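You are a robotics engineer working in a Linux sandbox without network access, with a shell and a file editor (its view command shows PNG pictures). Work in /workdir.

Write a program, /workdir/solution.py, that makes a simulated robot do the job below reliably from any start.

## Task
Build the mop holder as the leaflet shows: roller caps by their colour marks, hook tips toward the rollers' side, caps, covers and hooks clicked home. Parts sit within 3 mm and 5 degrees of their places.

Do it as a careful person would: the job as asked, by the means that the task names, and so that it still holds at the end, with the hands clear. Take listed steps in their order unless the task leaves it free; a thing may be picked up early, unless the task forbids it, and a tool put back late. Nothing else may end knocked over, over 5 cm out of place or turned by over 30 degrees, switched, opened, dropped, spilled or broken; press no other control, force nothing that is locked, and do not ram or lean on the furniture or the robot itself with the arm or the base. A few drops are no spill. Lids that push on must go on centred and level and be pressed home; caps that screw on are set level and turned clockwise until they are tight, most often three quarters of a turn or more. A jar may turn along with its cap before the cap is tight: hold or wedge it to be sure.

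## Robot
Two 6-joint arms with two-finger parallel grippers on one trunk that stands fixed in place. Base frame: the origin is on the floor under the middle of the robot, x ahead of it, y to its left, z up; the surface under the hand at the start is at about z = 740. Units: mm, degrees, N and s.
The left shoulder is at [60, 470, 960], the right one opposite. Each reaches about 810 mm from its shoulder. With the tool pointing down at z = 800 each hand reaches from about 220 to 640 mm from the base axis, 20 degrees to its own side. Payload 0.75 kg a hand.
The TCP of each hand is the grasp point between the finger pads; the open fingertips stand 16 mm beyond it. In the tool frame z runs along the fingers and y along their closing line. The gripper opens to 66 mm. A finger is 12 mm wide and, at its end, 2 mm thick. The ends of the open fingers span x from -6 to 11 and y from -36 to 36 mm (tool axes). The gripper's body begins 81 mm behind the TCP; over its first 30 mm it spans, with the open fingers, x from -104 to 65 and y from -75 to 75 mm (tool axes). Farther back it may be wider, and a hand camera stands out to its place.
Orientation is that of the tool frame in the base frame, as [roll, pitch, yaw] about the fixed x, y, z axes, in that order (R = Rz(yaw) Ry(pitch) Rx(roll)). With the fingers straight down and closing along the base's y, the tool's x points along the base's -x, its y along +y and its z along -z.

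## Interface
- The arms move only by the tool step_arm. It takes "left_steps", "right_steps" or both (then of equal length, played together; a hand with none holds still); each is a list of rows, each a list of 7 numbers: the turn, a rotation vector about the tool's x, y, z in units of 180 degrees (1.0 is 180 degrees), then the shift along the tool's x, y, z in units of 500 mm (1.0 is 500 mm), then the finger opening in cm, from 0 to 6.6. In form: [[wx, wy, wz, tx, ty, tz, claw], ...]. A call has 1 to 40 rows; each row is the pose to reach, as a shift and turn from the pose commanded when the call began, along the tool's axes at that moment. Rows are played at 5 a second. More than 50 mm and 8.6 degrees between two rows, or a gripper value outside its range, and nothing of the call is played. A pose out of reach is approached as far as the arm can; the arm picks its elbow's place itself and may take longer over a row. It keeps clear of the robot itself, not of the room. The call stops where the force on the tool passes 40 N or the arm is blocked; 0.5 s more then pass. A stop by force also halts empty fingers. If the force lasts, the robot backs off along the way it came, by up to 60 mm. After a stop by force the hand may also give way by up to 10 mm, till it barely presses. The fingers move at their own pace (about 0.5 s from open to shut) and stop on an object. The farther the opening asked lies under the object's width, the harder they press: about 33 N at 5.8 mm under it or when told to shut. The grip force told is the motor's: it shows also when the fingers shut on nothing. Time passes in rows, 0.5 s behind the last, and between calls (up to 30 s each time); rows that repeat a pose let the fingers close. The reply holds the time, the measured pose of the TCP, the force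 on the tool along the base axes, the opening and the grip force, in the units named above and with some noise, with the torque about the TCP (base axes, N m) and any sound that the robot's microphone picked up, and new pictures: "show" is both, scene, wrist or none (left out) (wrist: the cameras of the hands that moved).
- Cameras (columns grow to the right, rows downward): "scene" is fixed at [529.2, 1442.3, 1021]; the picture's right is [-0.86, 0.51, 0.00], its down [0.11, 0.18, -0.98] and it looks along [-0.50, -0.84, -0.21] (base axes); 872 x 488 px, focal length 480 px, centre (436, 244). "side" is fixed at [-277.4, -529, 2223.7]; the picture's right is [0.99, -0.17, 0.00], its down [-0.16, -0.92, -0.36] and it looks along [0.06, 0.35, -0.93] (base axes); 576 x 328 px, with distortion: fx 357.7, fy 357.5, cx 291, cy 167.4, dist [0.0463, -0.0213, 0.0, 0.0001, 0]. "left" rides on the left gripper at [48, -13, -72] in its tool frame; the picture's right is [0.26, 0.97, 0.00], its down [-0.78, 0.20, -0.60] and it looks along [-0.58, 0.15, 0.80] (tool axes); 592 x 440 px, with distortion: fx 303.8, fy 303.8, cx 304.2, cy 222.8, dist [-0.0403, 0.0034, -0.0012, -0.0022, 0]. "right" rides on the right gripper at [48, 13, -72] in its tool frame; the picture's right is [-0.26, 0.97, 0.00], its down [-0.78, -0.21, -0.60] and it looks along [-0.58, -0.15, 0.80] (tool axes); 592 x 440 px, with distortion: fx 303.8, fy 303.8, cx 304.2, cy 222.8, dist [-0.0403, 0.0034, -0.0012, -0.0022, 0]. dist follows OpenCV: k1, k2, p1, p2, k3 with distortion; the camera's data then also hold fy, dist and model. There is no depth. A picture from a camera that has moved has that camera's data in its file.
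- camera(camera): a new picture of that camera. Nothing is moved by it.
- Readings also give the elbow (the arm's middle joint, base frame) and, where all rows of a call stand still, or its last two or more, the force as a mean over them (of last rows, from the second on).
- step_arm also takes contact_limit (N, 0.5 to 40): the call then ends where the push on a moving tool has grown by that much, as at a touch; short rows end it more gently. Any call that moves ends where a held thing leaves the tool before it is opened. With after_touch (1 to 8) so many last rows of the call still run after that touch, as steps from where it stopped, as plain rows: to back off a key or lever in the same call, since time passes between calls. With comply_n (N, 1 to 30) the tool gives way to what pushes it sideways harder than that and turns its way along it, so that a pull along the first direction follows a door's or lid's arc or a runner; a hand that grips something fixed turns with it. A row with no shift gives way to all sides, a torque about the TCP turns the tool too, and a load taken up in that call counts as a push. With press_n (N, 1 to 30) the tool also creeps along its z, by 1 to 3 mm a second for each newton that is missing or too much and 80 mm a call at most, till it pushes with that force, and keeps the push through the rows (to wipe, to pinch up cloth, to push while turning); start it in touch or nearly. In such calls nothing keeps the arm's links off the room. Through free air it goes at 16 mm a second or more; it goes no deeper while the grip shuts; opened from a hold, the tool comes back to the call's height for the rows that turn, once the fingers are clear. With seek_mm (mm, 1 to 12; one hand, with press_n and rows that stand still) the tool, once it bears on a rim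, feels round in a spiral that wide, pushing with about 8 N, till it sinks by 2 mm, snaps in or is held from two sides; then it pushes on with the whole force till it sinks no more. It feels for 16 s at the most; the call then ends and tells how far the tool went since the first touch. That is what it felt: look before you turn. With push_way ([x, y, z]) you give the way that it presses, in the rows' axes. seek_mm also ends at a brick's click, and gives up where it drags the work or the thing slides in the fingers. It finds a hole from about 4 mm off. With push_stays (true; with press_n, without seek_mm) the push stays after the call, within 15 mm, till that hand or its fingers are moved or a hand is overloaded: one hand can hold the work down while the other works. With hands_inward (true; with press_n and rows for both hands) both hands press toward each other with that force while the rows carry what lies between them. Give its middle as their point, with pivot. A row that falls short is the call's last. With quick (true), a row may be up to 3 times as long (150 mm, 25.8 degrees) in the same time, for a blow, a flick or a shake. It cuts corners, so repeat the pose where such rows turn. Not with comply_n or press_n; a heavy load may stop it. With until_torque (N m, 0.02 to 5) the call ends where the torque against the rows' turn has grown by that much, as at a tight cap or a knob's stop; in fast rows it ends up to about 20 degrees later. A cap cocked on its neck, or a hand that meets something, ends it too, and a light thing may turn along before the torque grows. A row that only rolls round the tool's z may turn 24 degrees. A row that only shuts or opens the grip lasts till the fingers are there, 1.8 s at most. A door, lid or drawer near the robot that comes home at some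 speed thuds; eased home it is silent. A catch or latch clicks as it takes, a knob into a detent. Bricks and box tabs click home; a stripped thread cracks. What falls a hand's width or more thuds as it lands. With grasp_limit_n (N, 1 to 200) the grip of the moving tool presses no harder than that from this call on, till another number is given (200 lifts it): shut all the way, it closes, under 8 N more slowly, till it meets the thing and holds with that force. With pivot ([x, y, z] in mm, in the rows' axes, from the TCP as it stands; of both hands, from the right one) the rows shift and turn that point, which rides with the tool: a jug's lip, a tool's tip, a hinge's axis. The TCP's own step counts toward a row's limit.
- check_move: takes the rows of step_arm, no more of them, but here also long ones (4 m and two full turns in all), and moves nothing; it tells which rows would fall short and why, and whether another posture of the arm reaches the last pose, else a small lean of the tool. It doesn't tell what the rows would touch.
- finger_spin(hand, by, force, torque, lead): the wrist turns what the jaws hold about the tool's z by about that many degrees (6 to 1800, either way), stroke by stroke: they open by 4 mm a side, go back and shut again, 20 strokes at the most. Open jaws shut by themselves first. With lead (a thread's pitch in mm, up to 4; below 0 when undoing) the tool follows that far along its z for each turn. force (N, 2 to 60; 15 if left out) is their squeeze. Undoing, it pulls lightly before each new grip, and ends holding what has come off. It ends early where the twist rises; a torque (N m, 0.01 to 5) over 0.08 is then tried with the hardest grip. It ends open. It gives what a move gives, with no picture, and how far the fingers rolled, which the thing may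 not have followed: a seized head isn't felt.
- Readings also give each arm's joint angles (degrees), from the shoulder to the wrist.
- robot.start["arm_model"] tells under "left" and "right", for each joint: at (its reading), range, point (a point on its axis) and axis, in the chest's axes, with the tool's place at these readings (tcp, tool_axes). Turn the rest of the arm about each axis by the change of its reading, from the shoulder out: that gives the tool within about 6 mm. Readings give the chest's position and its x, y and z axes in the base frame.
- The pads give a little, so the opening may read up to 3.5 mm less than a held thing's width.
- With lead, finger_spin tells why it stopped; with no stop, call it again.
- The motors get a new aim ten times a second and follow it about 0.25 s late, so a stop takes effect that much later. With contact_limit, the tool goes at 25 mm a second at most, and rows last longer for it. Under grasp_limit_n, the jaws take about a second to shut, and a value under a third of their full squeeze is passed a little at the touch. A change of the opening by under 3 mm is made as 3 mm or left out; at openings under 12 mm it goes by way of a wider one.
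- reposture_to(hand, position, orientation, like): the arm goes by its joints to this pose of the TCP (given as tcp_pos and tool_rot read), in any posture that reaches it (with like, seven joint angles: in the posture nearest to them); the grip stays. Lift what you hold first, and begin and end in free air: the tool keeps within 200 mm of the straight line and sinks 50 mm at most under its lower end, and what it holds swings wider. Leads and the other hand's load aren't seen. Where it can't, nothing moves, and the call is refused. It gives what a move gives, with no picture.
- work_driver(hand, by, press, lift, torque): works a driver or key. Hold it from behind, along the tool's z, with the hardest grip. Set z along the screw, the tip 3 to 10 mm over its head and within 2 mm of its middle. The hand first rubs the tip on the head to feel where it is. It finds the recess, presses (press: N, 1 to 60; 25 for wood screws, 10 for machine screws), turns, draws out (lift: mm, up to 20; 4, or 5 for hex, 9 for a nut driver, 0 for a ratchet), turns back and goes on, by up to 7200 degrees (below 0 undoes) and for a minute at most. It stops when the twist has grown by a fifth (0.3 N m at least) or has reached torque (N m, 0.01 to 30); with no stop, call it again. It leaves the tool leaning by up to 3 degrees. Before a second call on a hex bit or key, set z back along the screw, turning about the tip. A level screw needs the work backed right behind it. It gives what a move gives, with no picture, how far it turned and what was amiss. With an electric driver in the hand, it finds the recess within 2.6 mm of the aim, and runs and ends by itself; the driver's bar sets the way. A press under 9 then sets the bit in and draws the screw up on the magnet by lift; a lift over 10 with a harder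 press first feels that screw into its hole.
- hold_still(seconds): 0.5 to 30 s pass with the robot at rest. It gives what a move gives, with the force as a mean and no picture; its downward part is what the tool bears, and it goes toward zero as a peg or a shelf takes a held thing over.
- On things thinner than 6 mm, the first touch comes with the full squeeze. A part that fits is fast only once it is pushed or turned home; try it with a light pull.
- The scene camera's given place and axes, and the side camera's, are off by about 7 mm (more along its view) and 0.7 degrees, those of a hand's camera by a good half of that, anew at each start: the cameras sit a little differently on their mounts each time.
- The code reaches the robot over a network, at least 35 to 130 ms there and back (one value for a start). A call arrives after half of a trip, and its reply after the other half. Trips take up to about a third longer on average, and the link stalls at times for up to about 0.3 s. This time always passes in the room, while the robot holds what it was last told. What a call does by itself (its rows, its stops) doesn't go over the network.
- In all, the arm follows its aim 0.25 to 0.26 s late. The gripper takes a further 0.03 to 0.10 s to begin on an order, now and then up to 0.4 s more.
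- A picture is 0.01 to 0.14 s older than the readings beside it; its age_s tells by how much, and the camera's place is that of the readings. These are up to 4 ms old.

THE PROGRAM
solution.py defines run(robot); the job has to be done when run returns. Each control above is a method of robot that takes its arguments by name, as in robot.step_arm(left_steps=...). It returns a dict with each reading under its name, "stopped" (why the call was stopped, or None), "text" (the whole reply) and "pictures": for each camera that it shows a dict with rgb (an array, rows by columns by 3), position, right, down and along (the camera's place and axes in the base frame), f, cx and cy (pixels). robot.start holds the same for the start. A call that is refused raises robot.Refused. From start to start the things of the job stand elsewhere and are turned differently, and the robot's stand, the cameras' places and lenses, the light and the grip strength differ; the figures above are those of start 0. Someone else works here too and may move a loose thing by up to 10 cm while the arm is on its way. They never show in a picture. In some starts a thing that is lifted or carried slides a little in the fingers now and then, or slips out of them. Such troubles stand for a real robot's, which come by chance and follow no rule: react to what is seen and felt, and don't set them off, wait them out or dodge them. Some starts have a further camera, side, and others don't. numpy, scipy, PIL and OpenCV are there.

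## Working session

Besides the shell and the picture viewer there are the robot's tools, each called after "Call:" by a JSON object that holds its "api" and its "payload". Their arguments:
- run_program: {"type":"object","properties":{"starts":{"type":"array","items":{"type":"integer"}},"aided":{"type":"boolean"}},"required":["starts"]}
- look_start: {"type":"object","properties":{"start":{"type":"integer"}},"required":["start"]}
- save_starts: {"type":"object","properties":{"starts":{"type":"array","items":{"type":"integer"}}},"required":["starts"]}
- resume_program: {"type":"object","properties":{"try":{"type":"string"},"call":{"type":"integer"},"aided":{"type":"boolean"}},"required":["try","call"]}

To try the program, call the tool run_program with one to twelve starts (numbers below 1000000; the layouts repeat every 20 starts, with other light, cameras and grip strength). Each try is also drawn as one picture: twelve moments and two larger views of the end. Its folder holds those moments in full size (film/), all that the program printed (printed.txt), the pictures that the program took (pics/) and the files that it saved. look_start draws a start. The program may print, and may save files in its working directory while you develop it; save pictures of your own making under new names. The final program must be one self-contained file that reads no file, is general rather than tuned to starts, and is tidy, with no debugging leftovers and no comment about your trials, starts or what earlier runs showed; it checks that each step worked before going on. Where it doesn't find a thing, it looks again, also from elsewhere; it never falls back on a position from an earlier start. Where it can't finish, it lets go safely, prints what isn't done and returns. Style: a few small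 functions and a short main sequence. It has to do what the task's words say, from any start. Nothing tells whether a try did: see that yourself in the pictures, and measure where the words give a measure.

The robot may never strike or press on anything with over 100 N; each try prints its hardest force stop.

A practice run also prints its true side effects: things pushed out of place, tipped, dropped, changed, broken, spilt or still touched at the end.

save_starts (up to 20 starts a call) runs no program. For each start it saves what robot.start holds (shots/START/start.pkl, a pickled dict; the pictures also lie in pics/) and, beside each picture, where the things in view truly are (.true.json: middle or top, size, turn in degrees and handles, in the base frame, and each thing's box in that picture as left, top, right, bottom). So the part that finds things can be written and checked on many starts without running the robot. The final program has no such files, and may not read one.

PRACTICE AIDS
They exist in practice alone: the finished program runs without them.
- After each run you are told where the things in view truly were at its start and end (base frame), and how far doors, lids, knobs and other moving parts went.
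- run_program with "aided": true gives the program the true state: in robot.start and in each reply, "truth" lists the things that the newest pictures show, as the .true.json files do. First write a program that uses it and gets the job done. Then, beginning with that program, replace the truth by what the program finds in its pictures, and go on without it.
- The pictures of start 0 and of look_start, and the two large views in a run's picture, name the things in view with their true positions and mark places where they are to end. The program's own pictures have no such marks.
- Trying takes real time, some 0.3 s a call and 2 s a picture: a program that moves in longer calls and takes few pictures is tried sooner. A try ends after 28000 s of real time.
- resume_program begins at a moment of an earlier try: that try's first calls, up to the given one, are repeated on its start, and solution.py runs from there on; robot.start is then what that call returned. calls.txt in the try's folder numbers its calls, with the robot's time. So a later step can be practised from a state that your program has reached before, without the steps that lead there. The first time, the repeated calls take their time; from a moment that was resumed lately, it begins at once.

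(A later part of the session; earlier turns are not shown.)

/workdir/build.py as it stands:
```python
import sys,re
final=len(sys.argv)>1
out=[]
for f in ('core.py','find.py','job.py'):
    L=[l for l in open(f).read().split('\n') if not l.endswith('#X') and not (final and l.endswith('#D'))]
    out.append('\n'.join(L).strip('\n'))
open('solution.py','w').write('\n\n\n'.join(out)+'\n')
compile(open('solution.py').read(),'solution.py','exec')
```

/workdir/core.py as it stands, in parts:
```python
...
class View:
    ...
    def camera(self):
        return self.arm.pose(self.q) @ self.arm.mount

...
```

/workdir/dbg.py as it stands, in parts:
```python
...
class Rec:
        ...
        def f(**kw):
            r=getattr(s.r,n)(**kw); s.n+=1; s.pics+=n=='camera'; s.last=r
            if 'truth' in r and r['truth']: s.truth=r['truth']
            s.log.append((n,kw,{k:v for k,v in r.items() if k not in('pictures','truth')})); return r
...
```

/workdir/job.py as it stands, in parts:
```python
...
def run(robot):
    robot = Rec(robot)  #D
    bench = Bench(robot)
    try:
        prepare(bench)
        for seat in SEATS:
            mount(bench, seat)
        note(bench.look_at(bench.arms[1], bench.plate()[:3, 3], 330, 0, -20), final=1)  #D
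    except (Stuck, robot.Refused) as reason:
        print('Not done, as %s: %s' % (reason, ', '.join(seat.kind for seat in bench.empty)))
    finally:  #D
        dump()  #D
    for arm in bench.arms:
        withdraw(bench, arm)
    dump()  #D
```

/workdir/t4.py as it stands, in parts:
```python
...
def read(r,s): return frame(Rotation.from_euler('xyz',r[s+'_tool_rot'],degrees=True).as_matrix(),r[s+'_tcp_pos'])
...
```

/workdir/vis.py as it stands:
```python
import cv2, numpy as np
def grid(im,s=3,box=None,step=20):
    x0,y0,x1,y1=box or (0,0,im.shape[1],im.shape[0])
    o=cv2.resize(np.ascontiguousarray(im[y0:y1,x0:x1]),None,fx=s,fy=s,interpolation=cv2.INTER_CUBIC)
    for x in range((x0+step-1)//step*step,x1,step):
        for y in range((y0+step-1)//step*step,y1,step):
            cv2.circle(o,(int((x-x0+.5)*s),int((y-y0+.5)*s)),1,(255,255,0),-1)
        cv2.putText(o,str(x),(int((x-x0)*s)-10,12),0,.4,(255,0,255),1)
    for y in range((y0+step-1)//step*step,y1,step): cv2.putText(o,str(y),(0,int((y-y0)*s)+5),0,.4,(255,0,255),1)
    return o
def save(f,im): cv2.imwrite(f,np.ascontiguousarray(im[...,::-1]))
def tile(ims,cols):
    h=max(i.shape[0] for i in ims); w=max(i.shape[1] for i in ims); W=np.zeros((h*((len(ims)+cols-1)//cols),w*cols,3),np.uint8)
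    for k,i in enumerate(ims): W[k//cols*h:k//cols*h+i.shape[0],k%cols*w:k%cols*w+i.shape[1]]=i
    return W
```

View /workdir/v/a.png

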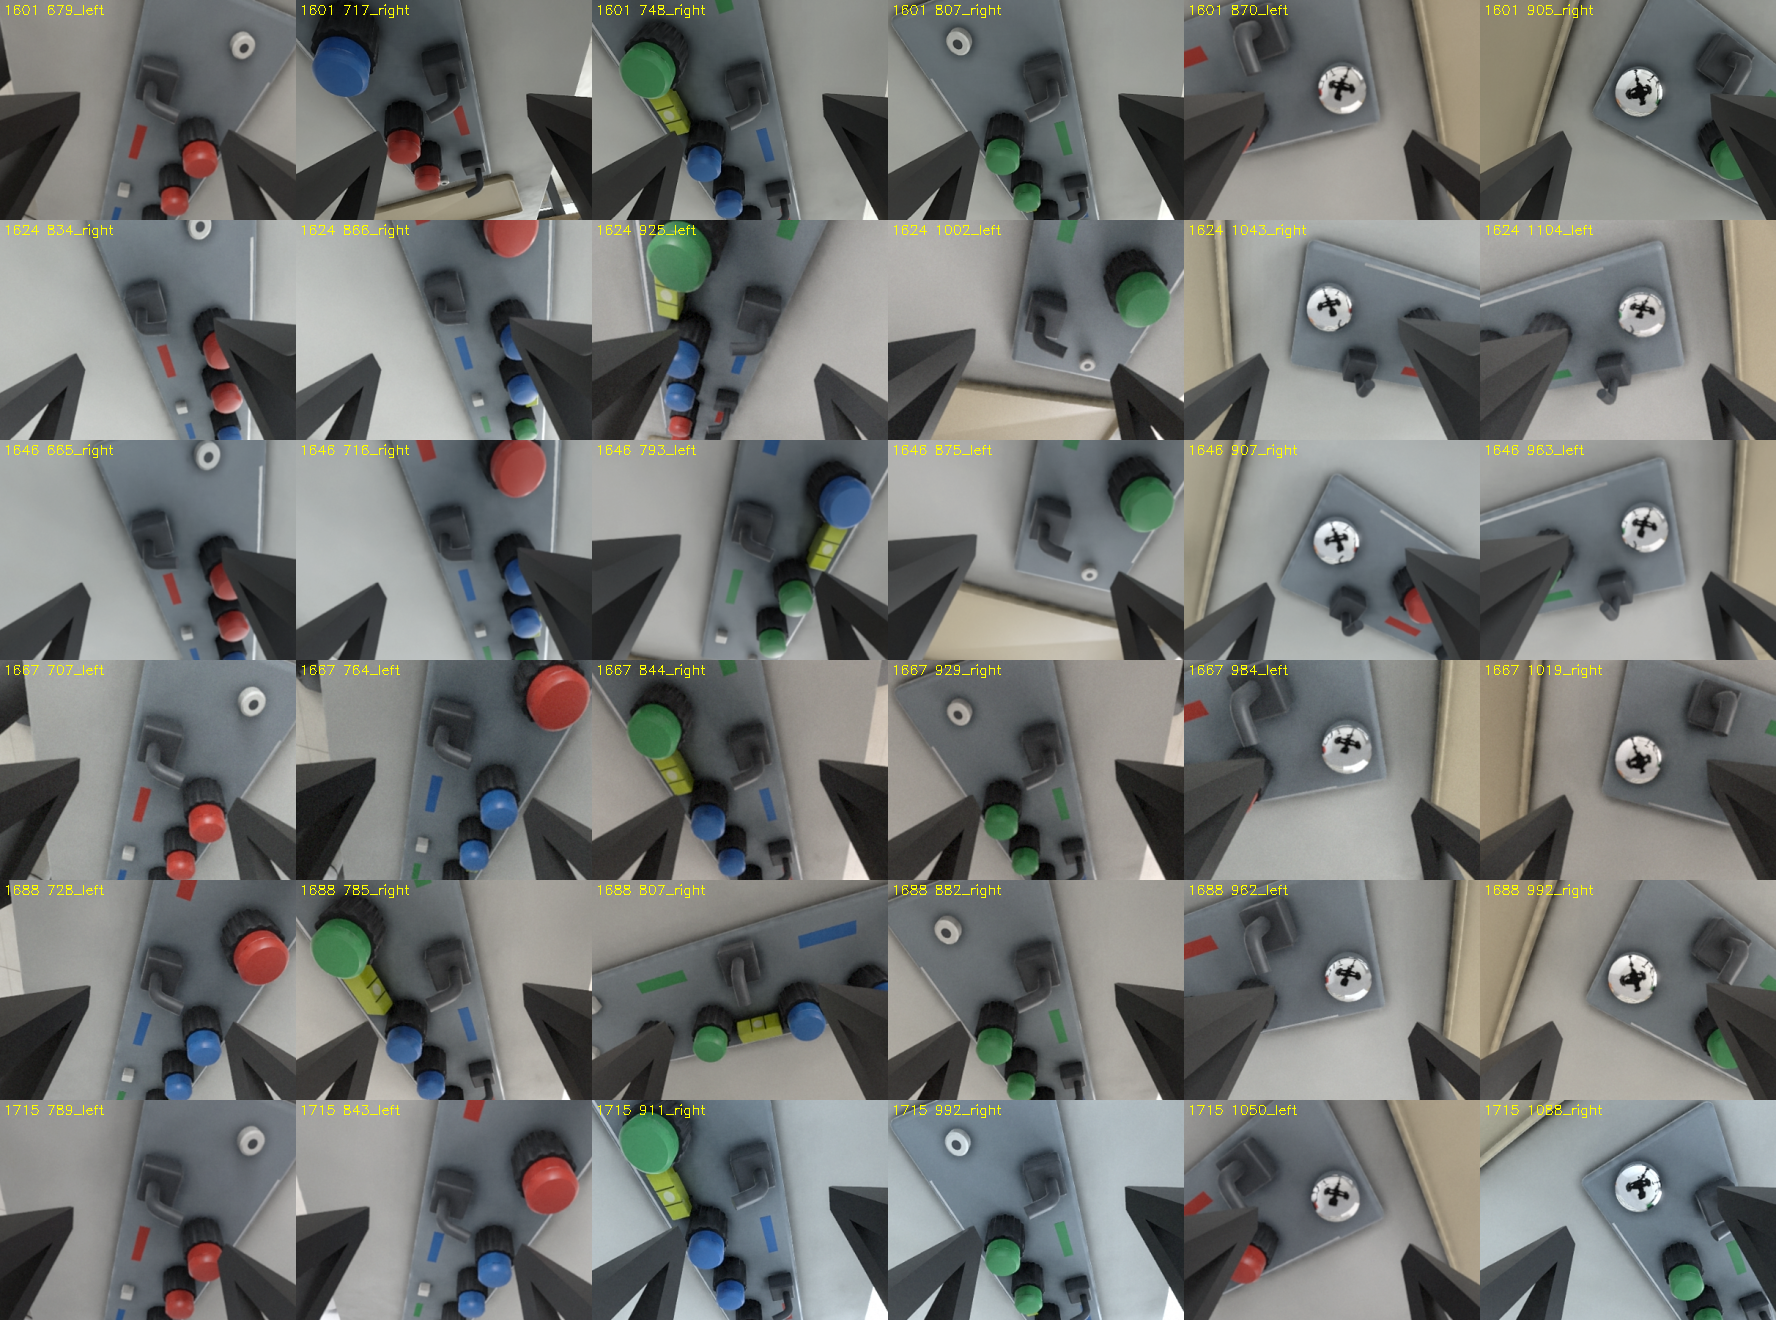

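View /workdir/v/b.png

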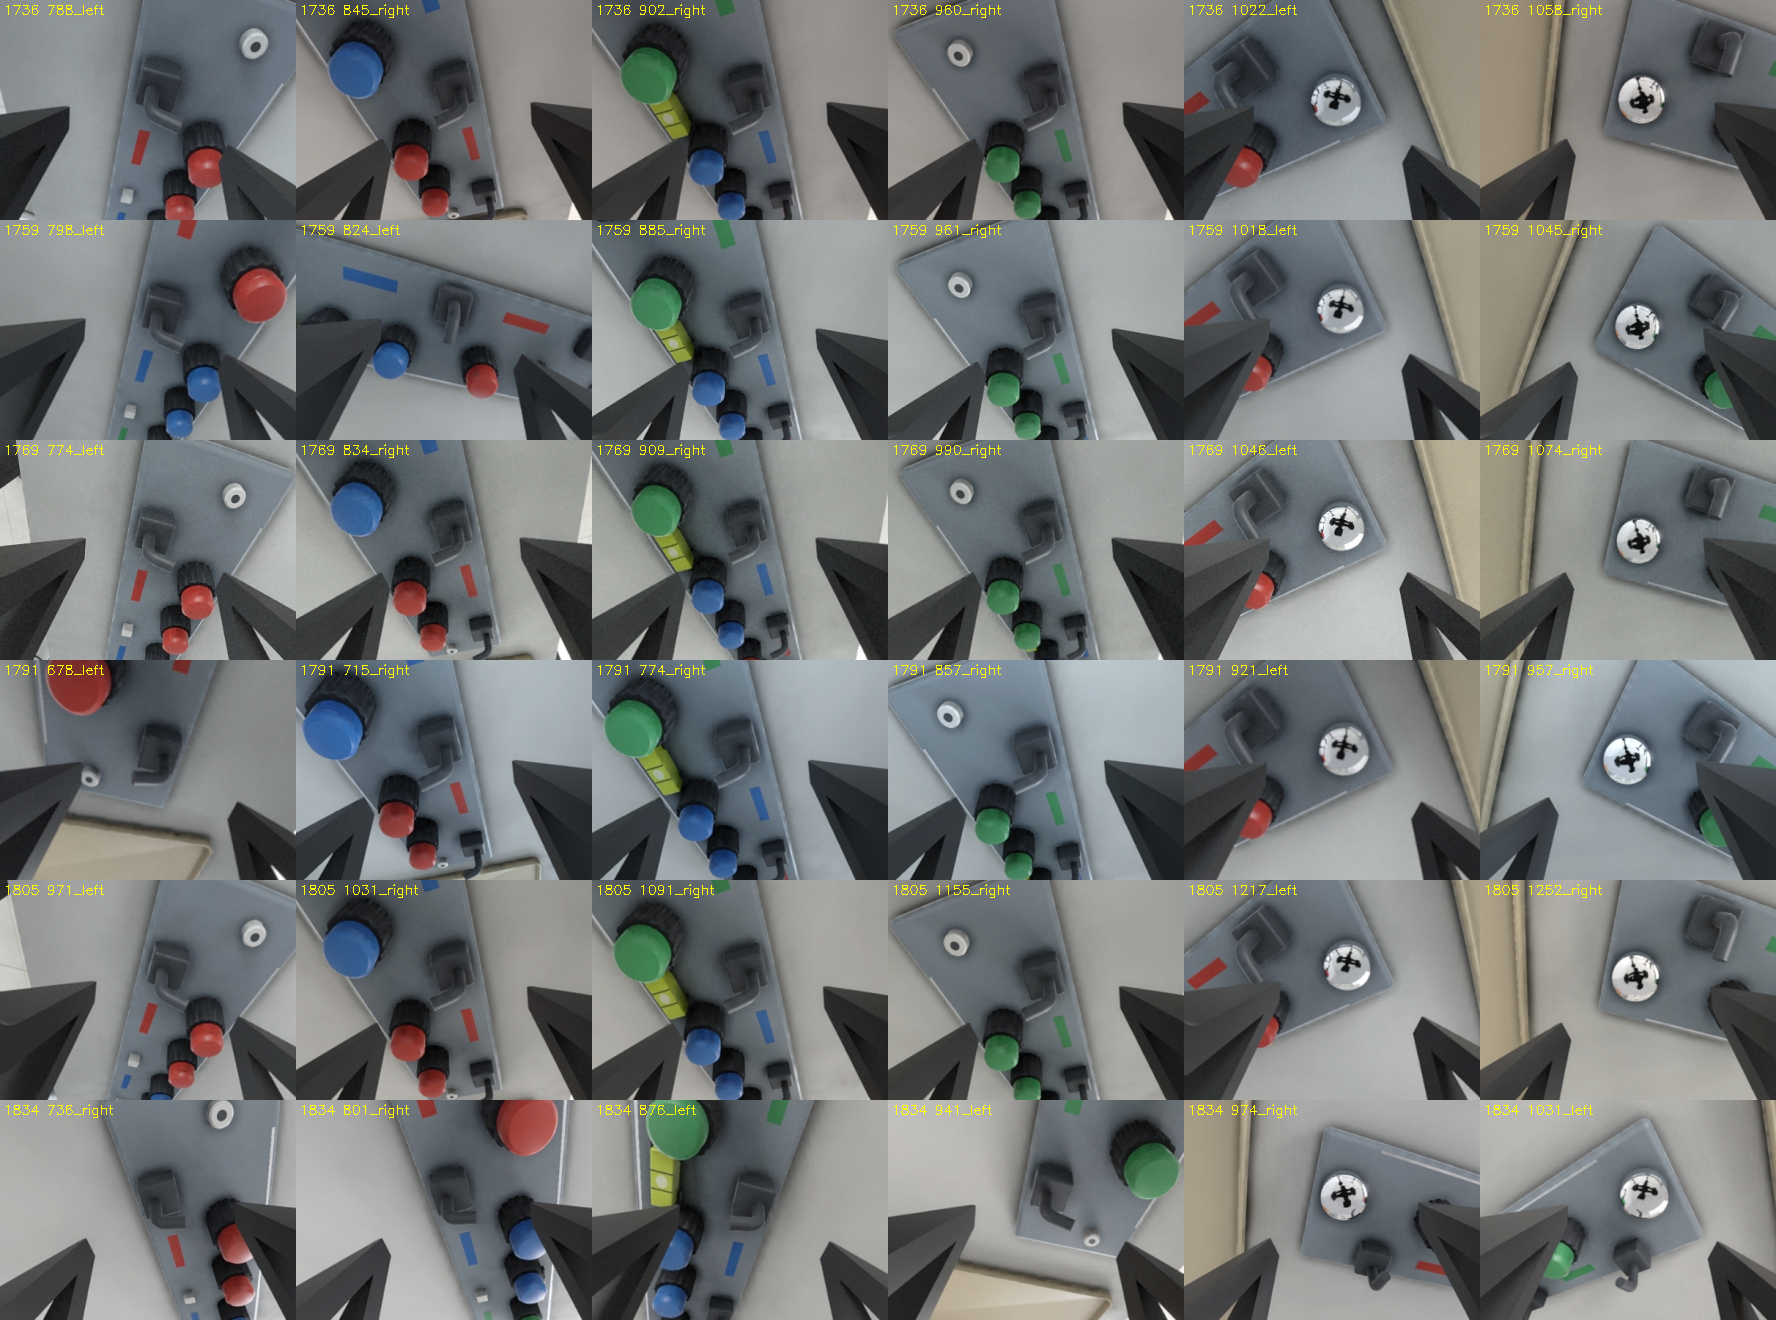

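```bash
cd /workdir && python3 - <<'EOF'
import cv2, numpy as np
def crop(run, name):
    im=cv2.imread(f'runs/{run}/pics/{name}.png'); f=im.astype(float)+8
    m=((np.log(f[...,0]/f[...,1])<-.55)&(abs(np.log(f[...,2]/f[...,1])+.08)<.12)&(f[...,1]>70)).astype(np.uint8)
    n,l,s,c=cv2.connectedComponentsWithStats(cv2.morphologyEx(m,cv2.MORPH_CLOSE,np.ones((5,5))))
    x,y=c[1+s[1:,4].argmax()] if n>1 else (296,150)
    o=cv2.resize(cv2.getRectSubPix(im,(148,148),(x,y)),(444,444),interpolation=cv2.INTER_CUBIC)
    o=(255*(o/255.)**.8).astype(np.uint8); cv2.putText(o,run[-4:]+' '+name,(4,18),0,.6,(0,255,255),2); return o
a=[crop('039_start1688',n) for n in ('094_right','104_right','118_right','278_left','341_right','375_right','785_right','807_right')]
a+=[crop('039_start1805',n) for n in ('142_right','152_right','176_right','1091_right')]
cv2.imwrite('v/a.png',np.vstack([np.hstack(a[k:k+4]) for k in (0,4,8)]))
EOF
cat dbg.py; cat sm.sh; cat lg.sh
```

```text
import pickle, time, numpy as np, cv2
from vis import *
np.set_printoptions(precision=1,suppress=True,linewidth=190)
class D: robot=None; shots=[]; ims={}; lines=[]; views=[]
class Rec:
    """wraps the robot and counts calls"""
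    def __init__(s,robot): s.r=robot; s.start=robot.start; s.Refused=robot.Refused; s.n=0; s.log=[]; s.pics=0; D.robot=s
    def __getattr__(s,n):
        def f(**kw):
            r=getattr(s.r,n)(**kw); s.n+=1; s.pics+=n=='camera'; s.last=r
            if 'truth' in r and r['truth']: s.truth=r['truth']
            s.log.append((n,kw,{k:v for k,v in r.items() if k not in('pictures','truth')})); return r
        return f
def say(*a):
    a=['%.1f'%x if isinstance(x,(float,np.floating)) else x for x in a]
    line='%4d '%(D.robot.n if D.robot else 0)+' '.join(map(str,a))
    if D.robot:
        with open('log.txt','a') as f: f.write(line+'\n')
def drawfit(v,fit,s=2,box=None,o=None):
    if o is None: o=cv2.resize(v.rgb,None,fx=s,fy=s,interpolation=cv2.INTER_CUBIC)
    if hasattr(fit,'dbg'):
        for p,g in zip(fit.dbg[0],fit.dbg[4]): cv2.circle(o,tuple(np.round((p+.5)*s-.5).astype(int)),0 if s==1 else 1,(255,255,0) if g else (255,0,255),-1)
    if box: o=o[box[1]*s:box[3]*s,box[0]*s:box[2]*s]
    return o
def pack(v):
    return dict(rgb=v.rgb,f=v.f,cx=v.centre[0],cy=v.centre[1],dist=v.dist,q=v.q,side=v.arm.side,opening=v.opening,mount=v.arm.mount.copy(),cam=v.camera(),cast=v.arm.cast,errors=v.arm.errors.copy())
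def note(v,*fits,**extra):
    """remember a view with the fits drawn on it"""
    if not D.robot: return
    if not hasattr(v,'key'):
        v.key=D.robot.n; p=pack(v); p['rgb']=cv2.imencode('.png',v.rgb)[1]; p['fits']=[]; v.pk=p; D.shots.append((v.key,p))
    v.pk['fits']+=[(f.dbg[0].astype(np.float32),f.dbg[4]) for f in fits if hasattr(f,'dbg')]; v.pk.update(extra); v.pk['cam']=v.camera()
def dump():
    pickle.dump((D.robot.log,D.shots,None),open('log.pkl','wb'))
#!/bin/bash
# summary of a batch
for d in runs/$1_start*; do
echo "$(basename $d) res $(grep -c RESULT $d/log.txt) calls $(wc -l < $d/calls.txt) $(grep -o "BLOCKED\|PRESS HOME\|DROPPED\|STOPPED\|not there\|no move\|wiggle\|MISSED\|RAISED\|TWISTED" $d/log.txt | sort | uniq -c | awk '{n=$1;$1="";printf "%s=%s ",$0,n}') $(grep -h "Not done\|Error" $d/printed.txt | tr '\n' ';')"
done
#!/bin/bash
# condensed log: lg.sh RUN [from] [to]
awk -v a=${2:-0} -v b=${3:-99999} '$1>=a && $1<=b' runs/$1/log.txt | cut -c1-${W:-200}
```

View /workdir/v/a.png

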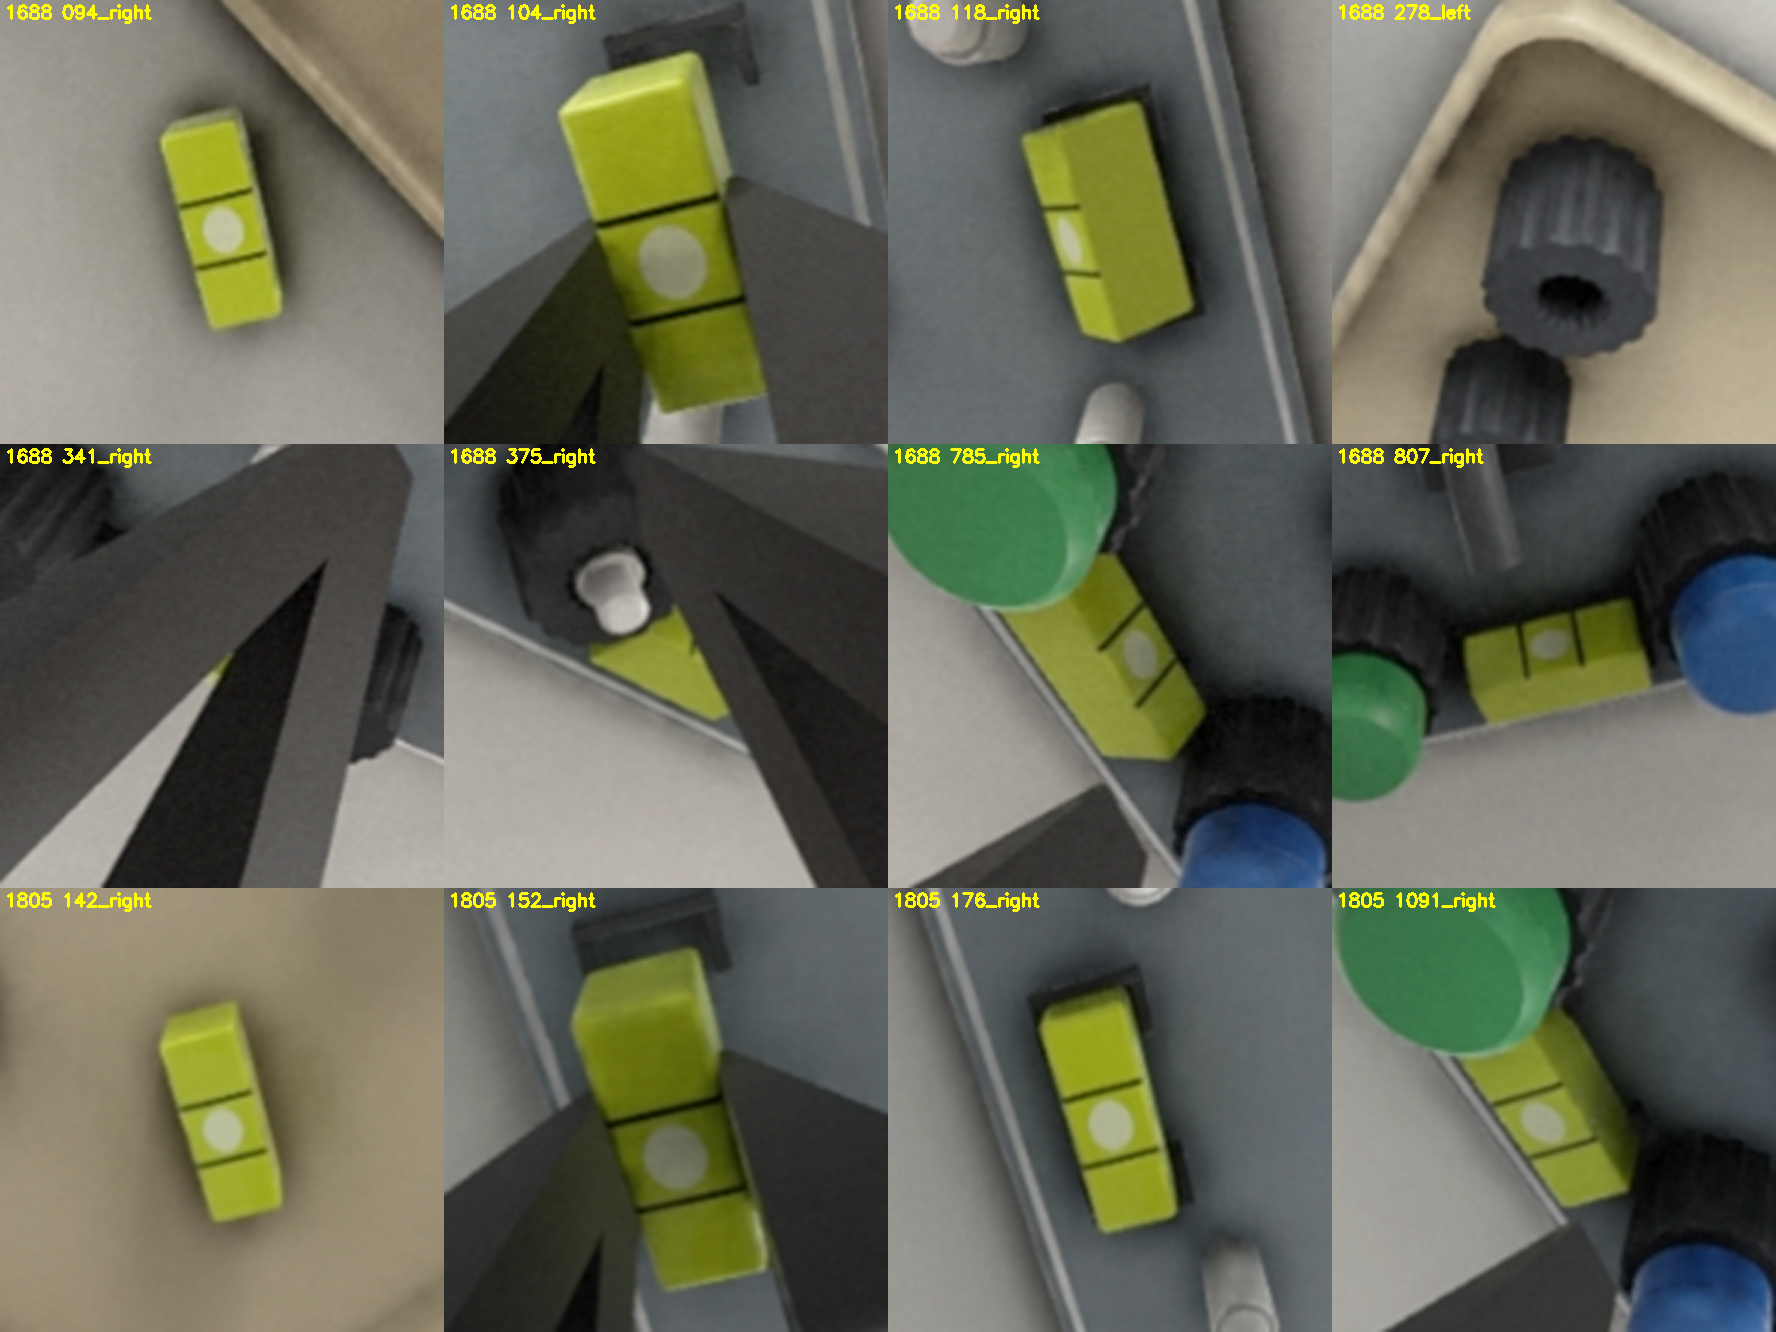

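```bash
cd /workdir && sed -n 82,116p runs/039_start1688/calls.txt | tr '\n' ';'; echo; cat > /tmp/lev.py <<'EOF'
import glob,re
for f in sorted(glob.glob('/workdir/runs/03[0-7]_*/log.txt')):
    L=open(f).read().split('\n')
    try: e=next(i for i,l in enumerate(L) if 'RESULT level' in l)
    except StopIteration: continue
    s=max(i for i,l in enumerate(L[:e]) if 'in hand' in l)
    seg=[l for l in L[s:e] if 'lower' in l or 'wiggle' in l]
    if not seg: continue
    z=[('w' if 'wiggle' in l else '')+re.findall(r'\[([^\]]*)\]',l)[0].split()[2] for l in seg]
    print(f[14:-8], ' '.join(z[-7:]), '| xy', ' '.join(re.findall(r'\[([^\]]*)\]',seg[-1])[0].split()[:2]), 'F', re.findall(r'\[([^\]]*)\]',seg[-1])[-1].split(',')[-1])
EOF
python3 /tmp/lev.py
```

```text
82 111.7 s step_arm;83 113.2 s step_arm;84 117.2 s step_arm;85 117.3 s camera;86 118.3 s step_arm;87 119.1 s step_arm;88 120.0 s step_arm;89 120.8 s step_arm;90 121.6 s step_arm;91 122.3 s step_arm;92 123.1 s step_arm;93 123.9 s step_arm;94 125.4 s step_arm;95 126.6 s step_arm;96 128.6 s step_arm;97 129.7 s step_arm;98 129.8 s camera;99 134.5 s step_arm;100 136.9 s step_arm;101 136.9 s camera;102 138.7 s step_arm;103 140.4 s step_arm;104 142.0 s step_arm;105 142.8 s step_arm;106 143.9 s step_arm;107 145.5 s step_arm;108 148.1 s step_arm;109 148.1 s camera;110 149.2 s step_arm;111 149.9 s step_arm;112 150.7 s step_arm;113 151.4 s step_arm;114 152.2 s step_arm;115 153.2 s step_arm;116 153.9 s step_arm;
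030_start141 5.5 3.4 3.3 0.8 0.8 0.9 0.9 | xy 0.1 -0. F  9.2
031_start201 2.8 3.2 2.2 0.6 -0.4 -0.3 -0.3 | xy 0.1 0.1 F  6.0
031_start204 3. 1.1 0.6 -0.1 -0.5 -0.6 -0.6 | xy 0.1 -0.6 F  9.1
031_start205 4.9 4.1 2.2 2. 0.7 0.7 0.7 | xy 0.6 0.5 F  10.8
031_start206 4. 2.4 1.1 -0.1 -0.1 -0.2 -0.1 | xy 0.2 -0.2 F  10.5
031_start207 4.5 3.1 2.5 0.4 -0.2 -0.4 -0.7 | xy 0.5 0.7 F  8.8
031_start208 2.8 0.7 0.5 -1. -1. -1.2 -1.3 | xy 0.4 0.5 F  4.7
031_start209 4.8 3.4 1.5 1. 1. 0.9 0.8 | xy 0.2 0.5 F  10.9
031_start210 4.8 3.7 3.1 0.4 -0.3 -0.3 -0.2 | xy 0.1 0.9 F  5.5
031_start212 6.2 4.7 4.4 4.1 1.7 1.7 1.7 | xy -0.2 -0.1 F  6.1
031_start213 2.5 1.1 0.7 -0. -1.3 -1.4 -1.4 | xy 0.3 0.4 F  7.9
031_start215 5. w4.9 w0.4 0.3 0.2 -0.1 -0.1 | xy 0.5 -0.1 F  10.1
031_start216 5. 5. 5.1 w0.2 0.4 0.4 0.4 | xy 0.7 0.7 F  6.4
032_start300 5.5 5.5 2.9 0.8 0.7 0.7 0.7 | xy 0.3 0.6 F  5.1
032_start302 5.7 4.4 2.4 0.9 0.6 0.6 0.6 | xy 0.3 0.1 F  8.8
032_start303 5.6 3.3 2.4 0.4 0.4 0.4 0.4 | xy 0.4 0.7 F  8.7
032_start305 4.8 2.3 1.6 0.3 0.3 0.3 0.4 | xy 0.7 0.7 F  5.9
032_start310 4.7 4.7 4.7 w-0.3 -0.3 -0.3 -0.3 | xy 0.5 0.5 F  6.9
032_start311 3.9 2.6 0.9 0.3 0.1 0.1 0.1 | xy 0.6 0.6 F  4.5
032_start312 4. 1.7 -0.1 -0.6 -0.9 -1. -1.1 | xy -1. -1.1 F  6.0
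032_start313 3.9 3.5 0.2 -1.4 -1.4 -1.4 -1.4 | xy 0.8 1.1 F  9.7
032_start314 5.6 5. 4.9 w0.2 0.4 0.1 0.4 | xy 0.4 0.2 F  5.1
032_start317 3.7 2.4 2.6 1.5 1.1 0.8 0.8 | xy 0.2 -0.2 F  5.7
032_start318 3. 3. 3. w-1.9 -2. -2.1 -2.1 | xy 1. 0.6 F  9.2
032_start319 4.7 2.6 0.2 -0.2 -0.1 -0.3 -0.4 | xy 0.3 0.5 F  5.1
033_start420 3.3 3. 1.9 0.7 0.7 0.6 0.3 | xy 0.7 0.3 F  11.6
033_start441 4.9 5.1 2.6 0.4 0. 0. 0.1 | xy 0.6 0.4 F  7.8
033_start464 3.1 2.3 0.9 0.4 -0.1 -0.6 -0.6 | xy 0.1 0.2 F  3.2
033_start486 4.7 4.7 1.2 0.1 0. -0. -0. | xy 0.6 -0.3 F  7.2
033_start507 4. 2.7 0.9 -0.8 -0.8 -1.1 -0.7 | xy -0. -0.1 F  3.7
033_start528 3.2 0.6 -0.7 -1.1 -1.2 -1.2 -1.2 | xy 1.1 1. F  7.6
033_start549 4.9 3.1 1.1 0.9 0.4 0.2 0.2 | xy 0.2 0.4 F  7.1
033_start570 4.6 4.6 4.6 w-0.4 -0.2 -0.3 -0.2 | xy 0.1 0.5 F  6.8
033_start594 3.7 3.4 2.1 -0.6 -0.6 -0.5 -0.5 | xy 1.4 -1.3 F  9.9
033_start615 4.7 3.8 0.6 -0.2 -0.3 -0.6 -0.5 | xy 1.7 1.2 F  11.5
033_start636 4.6 4.7 1.8 -0.1 -0.2 -0.2 -0.1 | xy 0.4 0.4 F  6.2
033_start657 3.9 1.6 1.6 0.5 0.4 0.4 0.4 | xy 0.4 0.6 F  7.7
035_start934 5.6 4.7 3.4 0.3 0.3 0.2 0.1 | xy 0.3 0.2 F  7.5
037_start1001 5. w1.7 1.5 0.5 -0.1 -0.1 -0.1 | xy 0.2 0.6 F  4.9
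037_start1024 2.5 1.8 1.6 -0.3 -0.4 -0.5 -0.5 | xy 0.5 -0.5 F  5.4
037_start1046 3.6 2.9 0.8 -0.2 -0.5 -0.5 -0.6 | xy 0.4 -0.3 F  9.7
037_start1067 2.8 2.2 0.9 -1.4 -1.1 -1.2 -1.2 | xy 0.6 0.6 F  4.9
037_start1088 2.7 0.9 0.6 -1. -1. -1. -1. | xy 0.1 0.1 F  6.0
037_start1110 4.1 3.3 2.6 0.3 0.1 0.1 0. | xy 0.1 0.5 F  5.7
037_start1134 3.5 3.8 1.6 0.9 0.1 -0.1 -0. | xy 0.4 1. F  4.5
037_start1155 6. 3.2 2.1 1.2 0.1 0. 0.1 | xy -0.2 -0.1 F  6.5
037_start1176 4.9 4.1 3.5 1.1 0.4 0.5 0.5 | xy 0.7 0.7 F  7.3
037_start1197 4.7 2.5 2.1 0. -0.3 -0.4 -0.5 | xy 0.7 0.7 F  8.0
037_start1219 3.1 2.7 2. 0.3 -0.5 -0.5 -0.5 | xy -0.2 0.2 F  6.6
037_start1230 3.8 2.5 1.3 0.5 0.5 0.5 0.5 | xy 0.5 0.8 F  6.6
```

```bash
cd /workdir && cat > solution.py <<'EOF'
def run(robot):
    s = robot.start
    print({k: s[k] for k in s if k.startswith('right_') and 'joint' not in k})
    r = robot.camera(camera='right')
    for t in r.get('truth', []):
        if 'level' in str(t) or 'plate' in str(t):
            print(t)
EOF
```

```text
(no output)
```

Call:
{"api": "resume_program", "payload": {"try": "runs/039_start1688", "call": 93, "aided": true}}

```text
start 1688: the program ran to its end; ended at 124 s after 1 calls; force stops 0; side effects: rack level is still touched; picture: runs/040_start1688/film.png
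truly, at the start (base frame, mm): mop holder plate middle [458.0, 36.0, 763.0], turned -118.0 degrees; rubber roller middle [312.0, 436.0, 756.0], turned -16.0 degrees; rubber roller middle [324.0, 384.0, 756.0], turned 89.0 degrees; rubber roller middle [350.0, 319.0, 756.0], turned -116.0 degrees; rubber roller middle [384.0, 434.0, 756.0], turned 89.0 degrees; rubber roller middle [420.0, 384.0, 756.0], turned 173.0 degrees; rubber roller middle [404.0, 330.0, 756.0], turned -40.0 degrees; spirit level middle [462.0, -433.0, 747.0], turned 148.0 degrees; red roller cap middle [565.0, 424.0, 752.0], turned 1.0 degrees; red roller cap middle [464.0, 433.0, 752.0], turned 89.0 degrees; blue roller cap middle [523.0, 332.0, 752.0], turned 89.0 degrees; blue roller cap middle [484.0, 311.0, 752.0], turned -93.0 degrees; green roller cap middle [524.0, 382.0, 752.0], turned 89.0 degrees; green roller cap middle [464.0, 383.0, 752.0], turned 89.0 degrees; cloth hook middle [348.0, -257.0, 755.0], turned 11.0 degrees; cloth hook middle [345.0, -400.0, 755.0], turned 35.0 degrees
truly, at the end (base frame, mm): mop holder plate middle [376.0, 25.0, 763.0], turned -88.0 degrees; rubber roller middle [312.0, 436.0, 756.0], turned -16.0 degrees; rubber roller middle [324.0, 384.0, 756.0], turned 89.0 degrees; rubber roller middle [350.0, 319.0, 756.0], turned -116.0 degrees; rubber roller middle [384.0, 434.0, 756.0], turned 89.0 degrees; rubber roller middle [420.0, 384.0, 756.0], turned 173.0 degrees; rubber roller middle [404.0, 330.0, 756.0], turned -40.0 degrees; spirit level middle [403.0, -31.0, 765.0], turned 92.0 degrees; red roller cap middle [565.0, 424.0, 752.0], turned 1.0 degrees; red roller cap middle [464.0, 433.0, 752.0], turned 89.0 degrees; blue roller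 cap middle [523.0, 332.0, 752.0], turned 89.0 degrees; blue roller cap middle [484.0, 311.0, 752.0], turned -93.0 degrees; green roller cap middle [524.0, 382.0, 752.0], turned 89.0 degrees; green roller cap middle [464.0, 383.0, 752.0], turned 89.0 degrees; cloth hook middle [345.0, -400.0, 755.0], turned 35.0 degrees; cloth hook middle [428.0, -319.0, 755.0], turned 111.0 degrees
{'right_tcp_pos': [402.0, -33.1, 775.2], 'right_tool_rot': [177.4, -9.2, 95.3], 'right_force': [-3.8, -3.9, 5.4], 'right_wrist_torque': [-0.01, 0.03, -0.04], 'right_gripper_width': 10.9, 'right_finger_force': 32.7, 'right_elbow': [228.1, -267.9, 1117.1]}
{'name': 'mop holder plate', 'centre': [376.0, 25.0, 763.0], 'size': [450.0, 90.0, 46.0], 'yaw': -88.0, 'tilt': 0, 'foot_top_z': [740.0, 785.0]}
{'name': 'spirit level', 'centre': [403.0, -31.0, 765.0], 'size': [32.0, 12.0, 15.0], 'yaw': 92.0, 'tilt': 1, 'foot_top_z': [757.0, 772.0]}
```

Call:
{"api": "resume_program", "payload": {"try": "runs/039_start1688", "call": 85, "aided": true}}

```text
start 1688: the program ran to its end; ended at 117 s after 1 calls; force stops 0; side effects: rack level is still touched; rack level does not stay where it was left; picture: runs/041_start1688/film.png
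truly, at the start (base frame, mm): mop holder plate middle [458.0, 36.0, 763.0], turned -118.0 degrees; rubber roller middle [312.0, 436.0, 756.0], turned -16.0 degrees; rubber roller middle [324.0, 384.0, 756.0], turned 89.0 degrees; rubber roller middle [350.0, 319.0, 756.0], turned -116.0 degrees; rubber roller middle [384.0, 434.0, 756.0], turned 89.0 degrees; rubber roller middle [420.0, 384.0, 756.0], turned 173.0 degrees; rubber roller middle [404.0, 330.0, 756.0], turned -40.0 degrees; spirit level middle [462.0, -433.0, 747.0], turned 148.0 degrees; red roller cap middle [565.0, 424.0, 752.0], turned 1.0 degrees; red roller cap middle [464.0, 433.0, 752.0], turned 89.0 degrees; blue roller cap middle [523.0, 332.0, 752.0], turned 89.0 degrees; blue roller cap middle [484.0, 311.0, 752.0], turned -93.0 degrees; green roller cap middle [524.0, 382.0, 752.0], turned 89.0 degrees; green roller cap middle [464.0, 383.0, 752.0], turned 89.0 degrees; cloth hook middle [348.0, -257.0, 755.0], turned 11.0 degrees; cloth hook middle [345.0, -400.0, 755.0], turned 35.0 degrees
truly, at the end (base frame, mm): mop holder plate middle [376.0, 25.0, 763.0], turned -88.0 degrees; rubber roller middle [312.0, 436.0, 756.0], turned -16.0 degrees; rubber roller middle [324.0, 384.0, 756.0], turned 89.0 degrees; rubber roller middle [350.0, 319.0, 756.0], turned -116.0 degrees; rubber roller middle [384.0, 434.0, 756.0], turned 89.0 degrees; rubber roller middle [420.0, 384.0, 756.0], turned 173.0 degrees; rubber roller middle [404.0, 330.0, 756.0], turned -40.0 degrees; spirit level middle [401.0, -30.0, 780.0], turned 93.0 degrees; red roller cap middle [565.0, 424.0, 752.0], turned 1.0 degrees; red roller cap middle [464.0, 433.0, 752.0], turned 89.0 degrees; blue roller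 cap middle [523.0, 332.0, 752.0], turned 89.0 degrees; blue roller cap middle [484.0, 311.0, 752.0], turned -93.0 degrees; green roller cap middle [524.0, 382.0, 752.0], turned 89.0 degrees; green roller cap middle [464.0, 383.0, 752.0], turned 89.0 degrees; cloth hook middle [345.0, -400.0, 755.0], turned 35.0 degrees; cloth hook middle [428.0, -319.0, 755.0], turned 111.0 degrees
{'right_tcp_pos': [399.6, -32.6, 791.2], 'right_tool_rot': [177.1, -9.3, 96.1], 'right_force': [0.7, 1.5, 2.6], 'right_wrist_torque': [-0.09, 0.11, -0.03], 'right_gripper_width': 10.9, 'right_finger_force': 33.0, 'right_elbow': [223.0, -271.8, 1125.9]}
{'name': 'mop holder plate', 'centre': [376.0, 25.0, 763.0], 'size': [450.0, 90.0, 46.0], 'yaw': -88.0, 'tilt': 0, 'foot_top_z': [740.0, 785.0]}
{'name': 'spirit level', 'centre': [401.0, -30.0, 780.0], 'size': [32.0, 12.0, 15.0], 'yaw': 93.0, 'tilt': 0, 'foot_top_z': [773.0, 788.0]}
```

```bash
cd /workdir && cp bak/solution_final_038.py solution.py; ls runs/040_start1688/pics runs/041_start1688/pics | tail -20; cat runs/039_start1688/pics/104_right.json
```

```text
runs/040_start1688/pics:
115_right.json
115_right.png

runs/041_start1688/pics:
105_right.json
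105_right.png
106_right.json
106_right.png
{"position": [403.4, 4.4, 870.2], "right": [0.9874, -0.1577, 0.0083], "down": [-0.1443, -0.8798, 0.4528], "along": [-0.0641, -0.4483, -0.8916], "f": 303.8, "cx": 304.2, "cy": 222.8, "fy": 303.8, "dist": [-0.0403, 0.0034, -0.0012, -0.0022, 0], "model": "radial", "age_s": 0.123}
```

```bash
cd /workdir && python3 build.py && sed -i 's/        for seat in SEATS:$/        for seat in SEATS[:5]:/' solution.py && grep -n "SEATS\[:5\]" solution.py
```

```text
1482:        for seat in SEATS[:5]:
```

Call:
{"api": "run_program", "payload": {"starts": [1688,1805]}}

```text
start 1688: the program ran to its end; ended at 302 s after 250 calls; force stops 0; side effects: none; picture: runs/042_start1688/film.png
truly, at the start (base frame, mm): mop holder plate middle [458.0, 36.0, 763.0], turned -118.0 degrees; rubber roller middle [312.0, 436.0, 756.0], turned -16.0 degrees; rubber roller middle [324.0, 384.0, 756.0], turned 89.0 degrees; rubber roller middle [350.0, 319.0, 756.0], turned -116.0 degrees; rubber roller middle [384.0, 434.0, 756.0], turned 89.0 degrees; rubber roller middle [420.0, 384.0, 756.0], turned 173.0 degrees; rubber roller middle [404.0, 330.0, 756.0], turned -40.0 degrees; spirit level middle [462.0, -433.0, 747.0], turned 148.0 degrees; red roller cap middle [565.0, 424.0, 752.0], turned 1.0 degrees; red roller cap middle [464.0, 433.0, 752.0], turned 89.0 degrees; blue roller cap middle [523.0, 332.0, 752.0], turned 89.0 degrees; blue roller cap middle [484.0, 311.0, 752.0], turned -93.0 degrees; green roller cap middle [524.0, 382.0, 752.0], turned 89.0 degrees; green roller cap middle [464.0, 383.0, 752.0], turned 89.0 degrees; cloth hook middle [348.0, -257.0, 755.0], turned 11.0 degrees; cloth hook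 middle [345.0, -400.0, 755.0], turned 35.0 degrees
truly, at the end (base frame, mm): mop holder plate middle [376.0, 25.0, 763.0], turned -88.0 degrees; rubber roller middle [312.0, 437.0, 756.0], turned -16.0 degrees; rubber roller middle [323.0, 385.0, 756.0], turned 89.0 degrees; rubber roller middle [388.0, 1.0, 764.0], turned -70.0 degrees; rubber roller middle [383.0, 166.0, 764.0], turned 46.0 degrees; rubber roller middle [387.0, 51.0, 764.0], turned 145.0 degrees; rubber roller middle [385.0, 116.0, 764.0], turned -68.0 degrees; spirit level middle [402.0, -31.0, 759.0], turned 91.0 degrees; red roller cap middle [565.0, 425.0, 752.0], turned 0.0 degrees; red roller cap middle [464.0, 433.0, 752.0], turned 89.0 degrees; blue roller cap middle [522.0, 332.0, 752.0], turned 89.0 degrees; blue roller cap middle [483.0, 312.0, 752.0], turned -93.0 degrees; green roller cap middle [523.0, 382.0, 752.0], turned 89.0 degrees; green roller cap middle [463.0, 383.0, 752.0], turned 89.0 degrees; cloth hook middle [348.0, -257.0, 755.0], turned 11.0 degrees; cloth hook middle [345.0, -400.0, 755.0], turned 35.0 degrees

start 1805: the program ran to its end; ended at 522 s after 404 calls; force stops 0; side effects: none; picture: runs/042_start1805/film.png
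truly, at the start (base frame, mm): mop holder plate middle [500.0, -80.0, 763.0], turned -89.0 degrees; rubber roller middle [340.0, 325.0, 756.0], turned 90.0 degrees; rubber roller middle [340.0, 275.0, 756.0], turned 90.0 degrees; rubber roller middle [296.0, 103.0, 752.0], turned 53.0 degrees; rubber roller middle [400.0, 325.0, 756.0], turned 90.0 degrees; rubber roller middle [400.0, 275.0, 756.0], turned 90.0 degrees; rubber roller middle [400.0, 225.0, 756.0], turned 90.0 degrees; spirit level middle [541.0, -456.0, 751.0], turned -28.0 degrees; red roller cap middle [530.0, 336.0, 752.0], turned 68.0 degrees; red roller cap middle [480.0, 325.0, 752.0], turned 90.0 degrees; blue roller cap middle [540.0, 225.0, 752.0], turned 90.0 degrees; blue roller cap middle [492.0, 173.0, 748.0], turned -108.0 degrees; green roller cap middle [586.0, 246.0, 752.0], turned -21.0 degrees; green roller cap middle [448.0, 288.0, 752.0], turned 11.0 degrees; cloth hook middle [341.0, -378.0, 755.0], turned 1.0 degrees; cloth hook middle [371.0, -491.0, 755.0], turned -28.0 degrees
truly, at the end (base frame, mm): mop holder plate middle [389.0, -81.0, 763.0], turned -91.0 degrees; rubber roller middle [338.0, 327.0, 756.0], turned 90.0 degrees; rubber roller middle [338.0, 277.0, 756.0], turned 90.0 degrees; rubber roller middle [403.0, 59.0, 764.0], turned 66.0 degrees; rubber roller middle [400.0, -106.0, 764.0], turned 58.0 degrees; rubber roller middle [401.0, -57.0, 764.0], turned -1.0 degrees; rubber roller middle [403.0, 8.0, 764.0], turned 60.0 degrees; spirit level middle [412.0, -139.0, 759.0], turned 89.0 degrees; red roller cap middle [528.0, 337.0, 752.0], turned 68.0 degrees; red roller cap middle [478.0, 326.0, 752.0], turned 90.0 degrees; blue roller cap middle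 [538.0, 226.0, 752.0], turned 90.0 degrees; blue roller cap middle [492.0, 173.0, 748.0], turned -108.0 degrees; green roller cap middle [584.0, 247.0, 752.0], turned -21.0 degrees; green roller cap middle [446.0, 289.0, 752.0], turned 11.0 degrees; cloth hook middle [341.0, -378.0, 755.0], turned 1.0 degrees; cloth hook middle [371.0, -491.0, 755.0], turned -26.0 degrees
```

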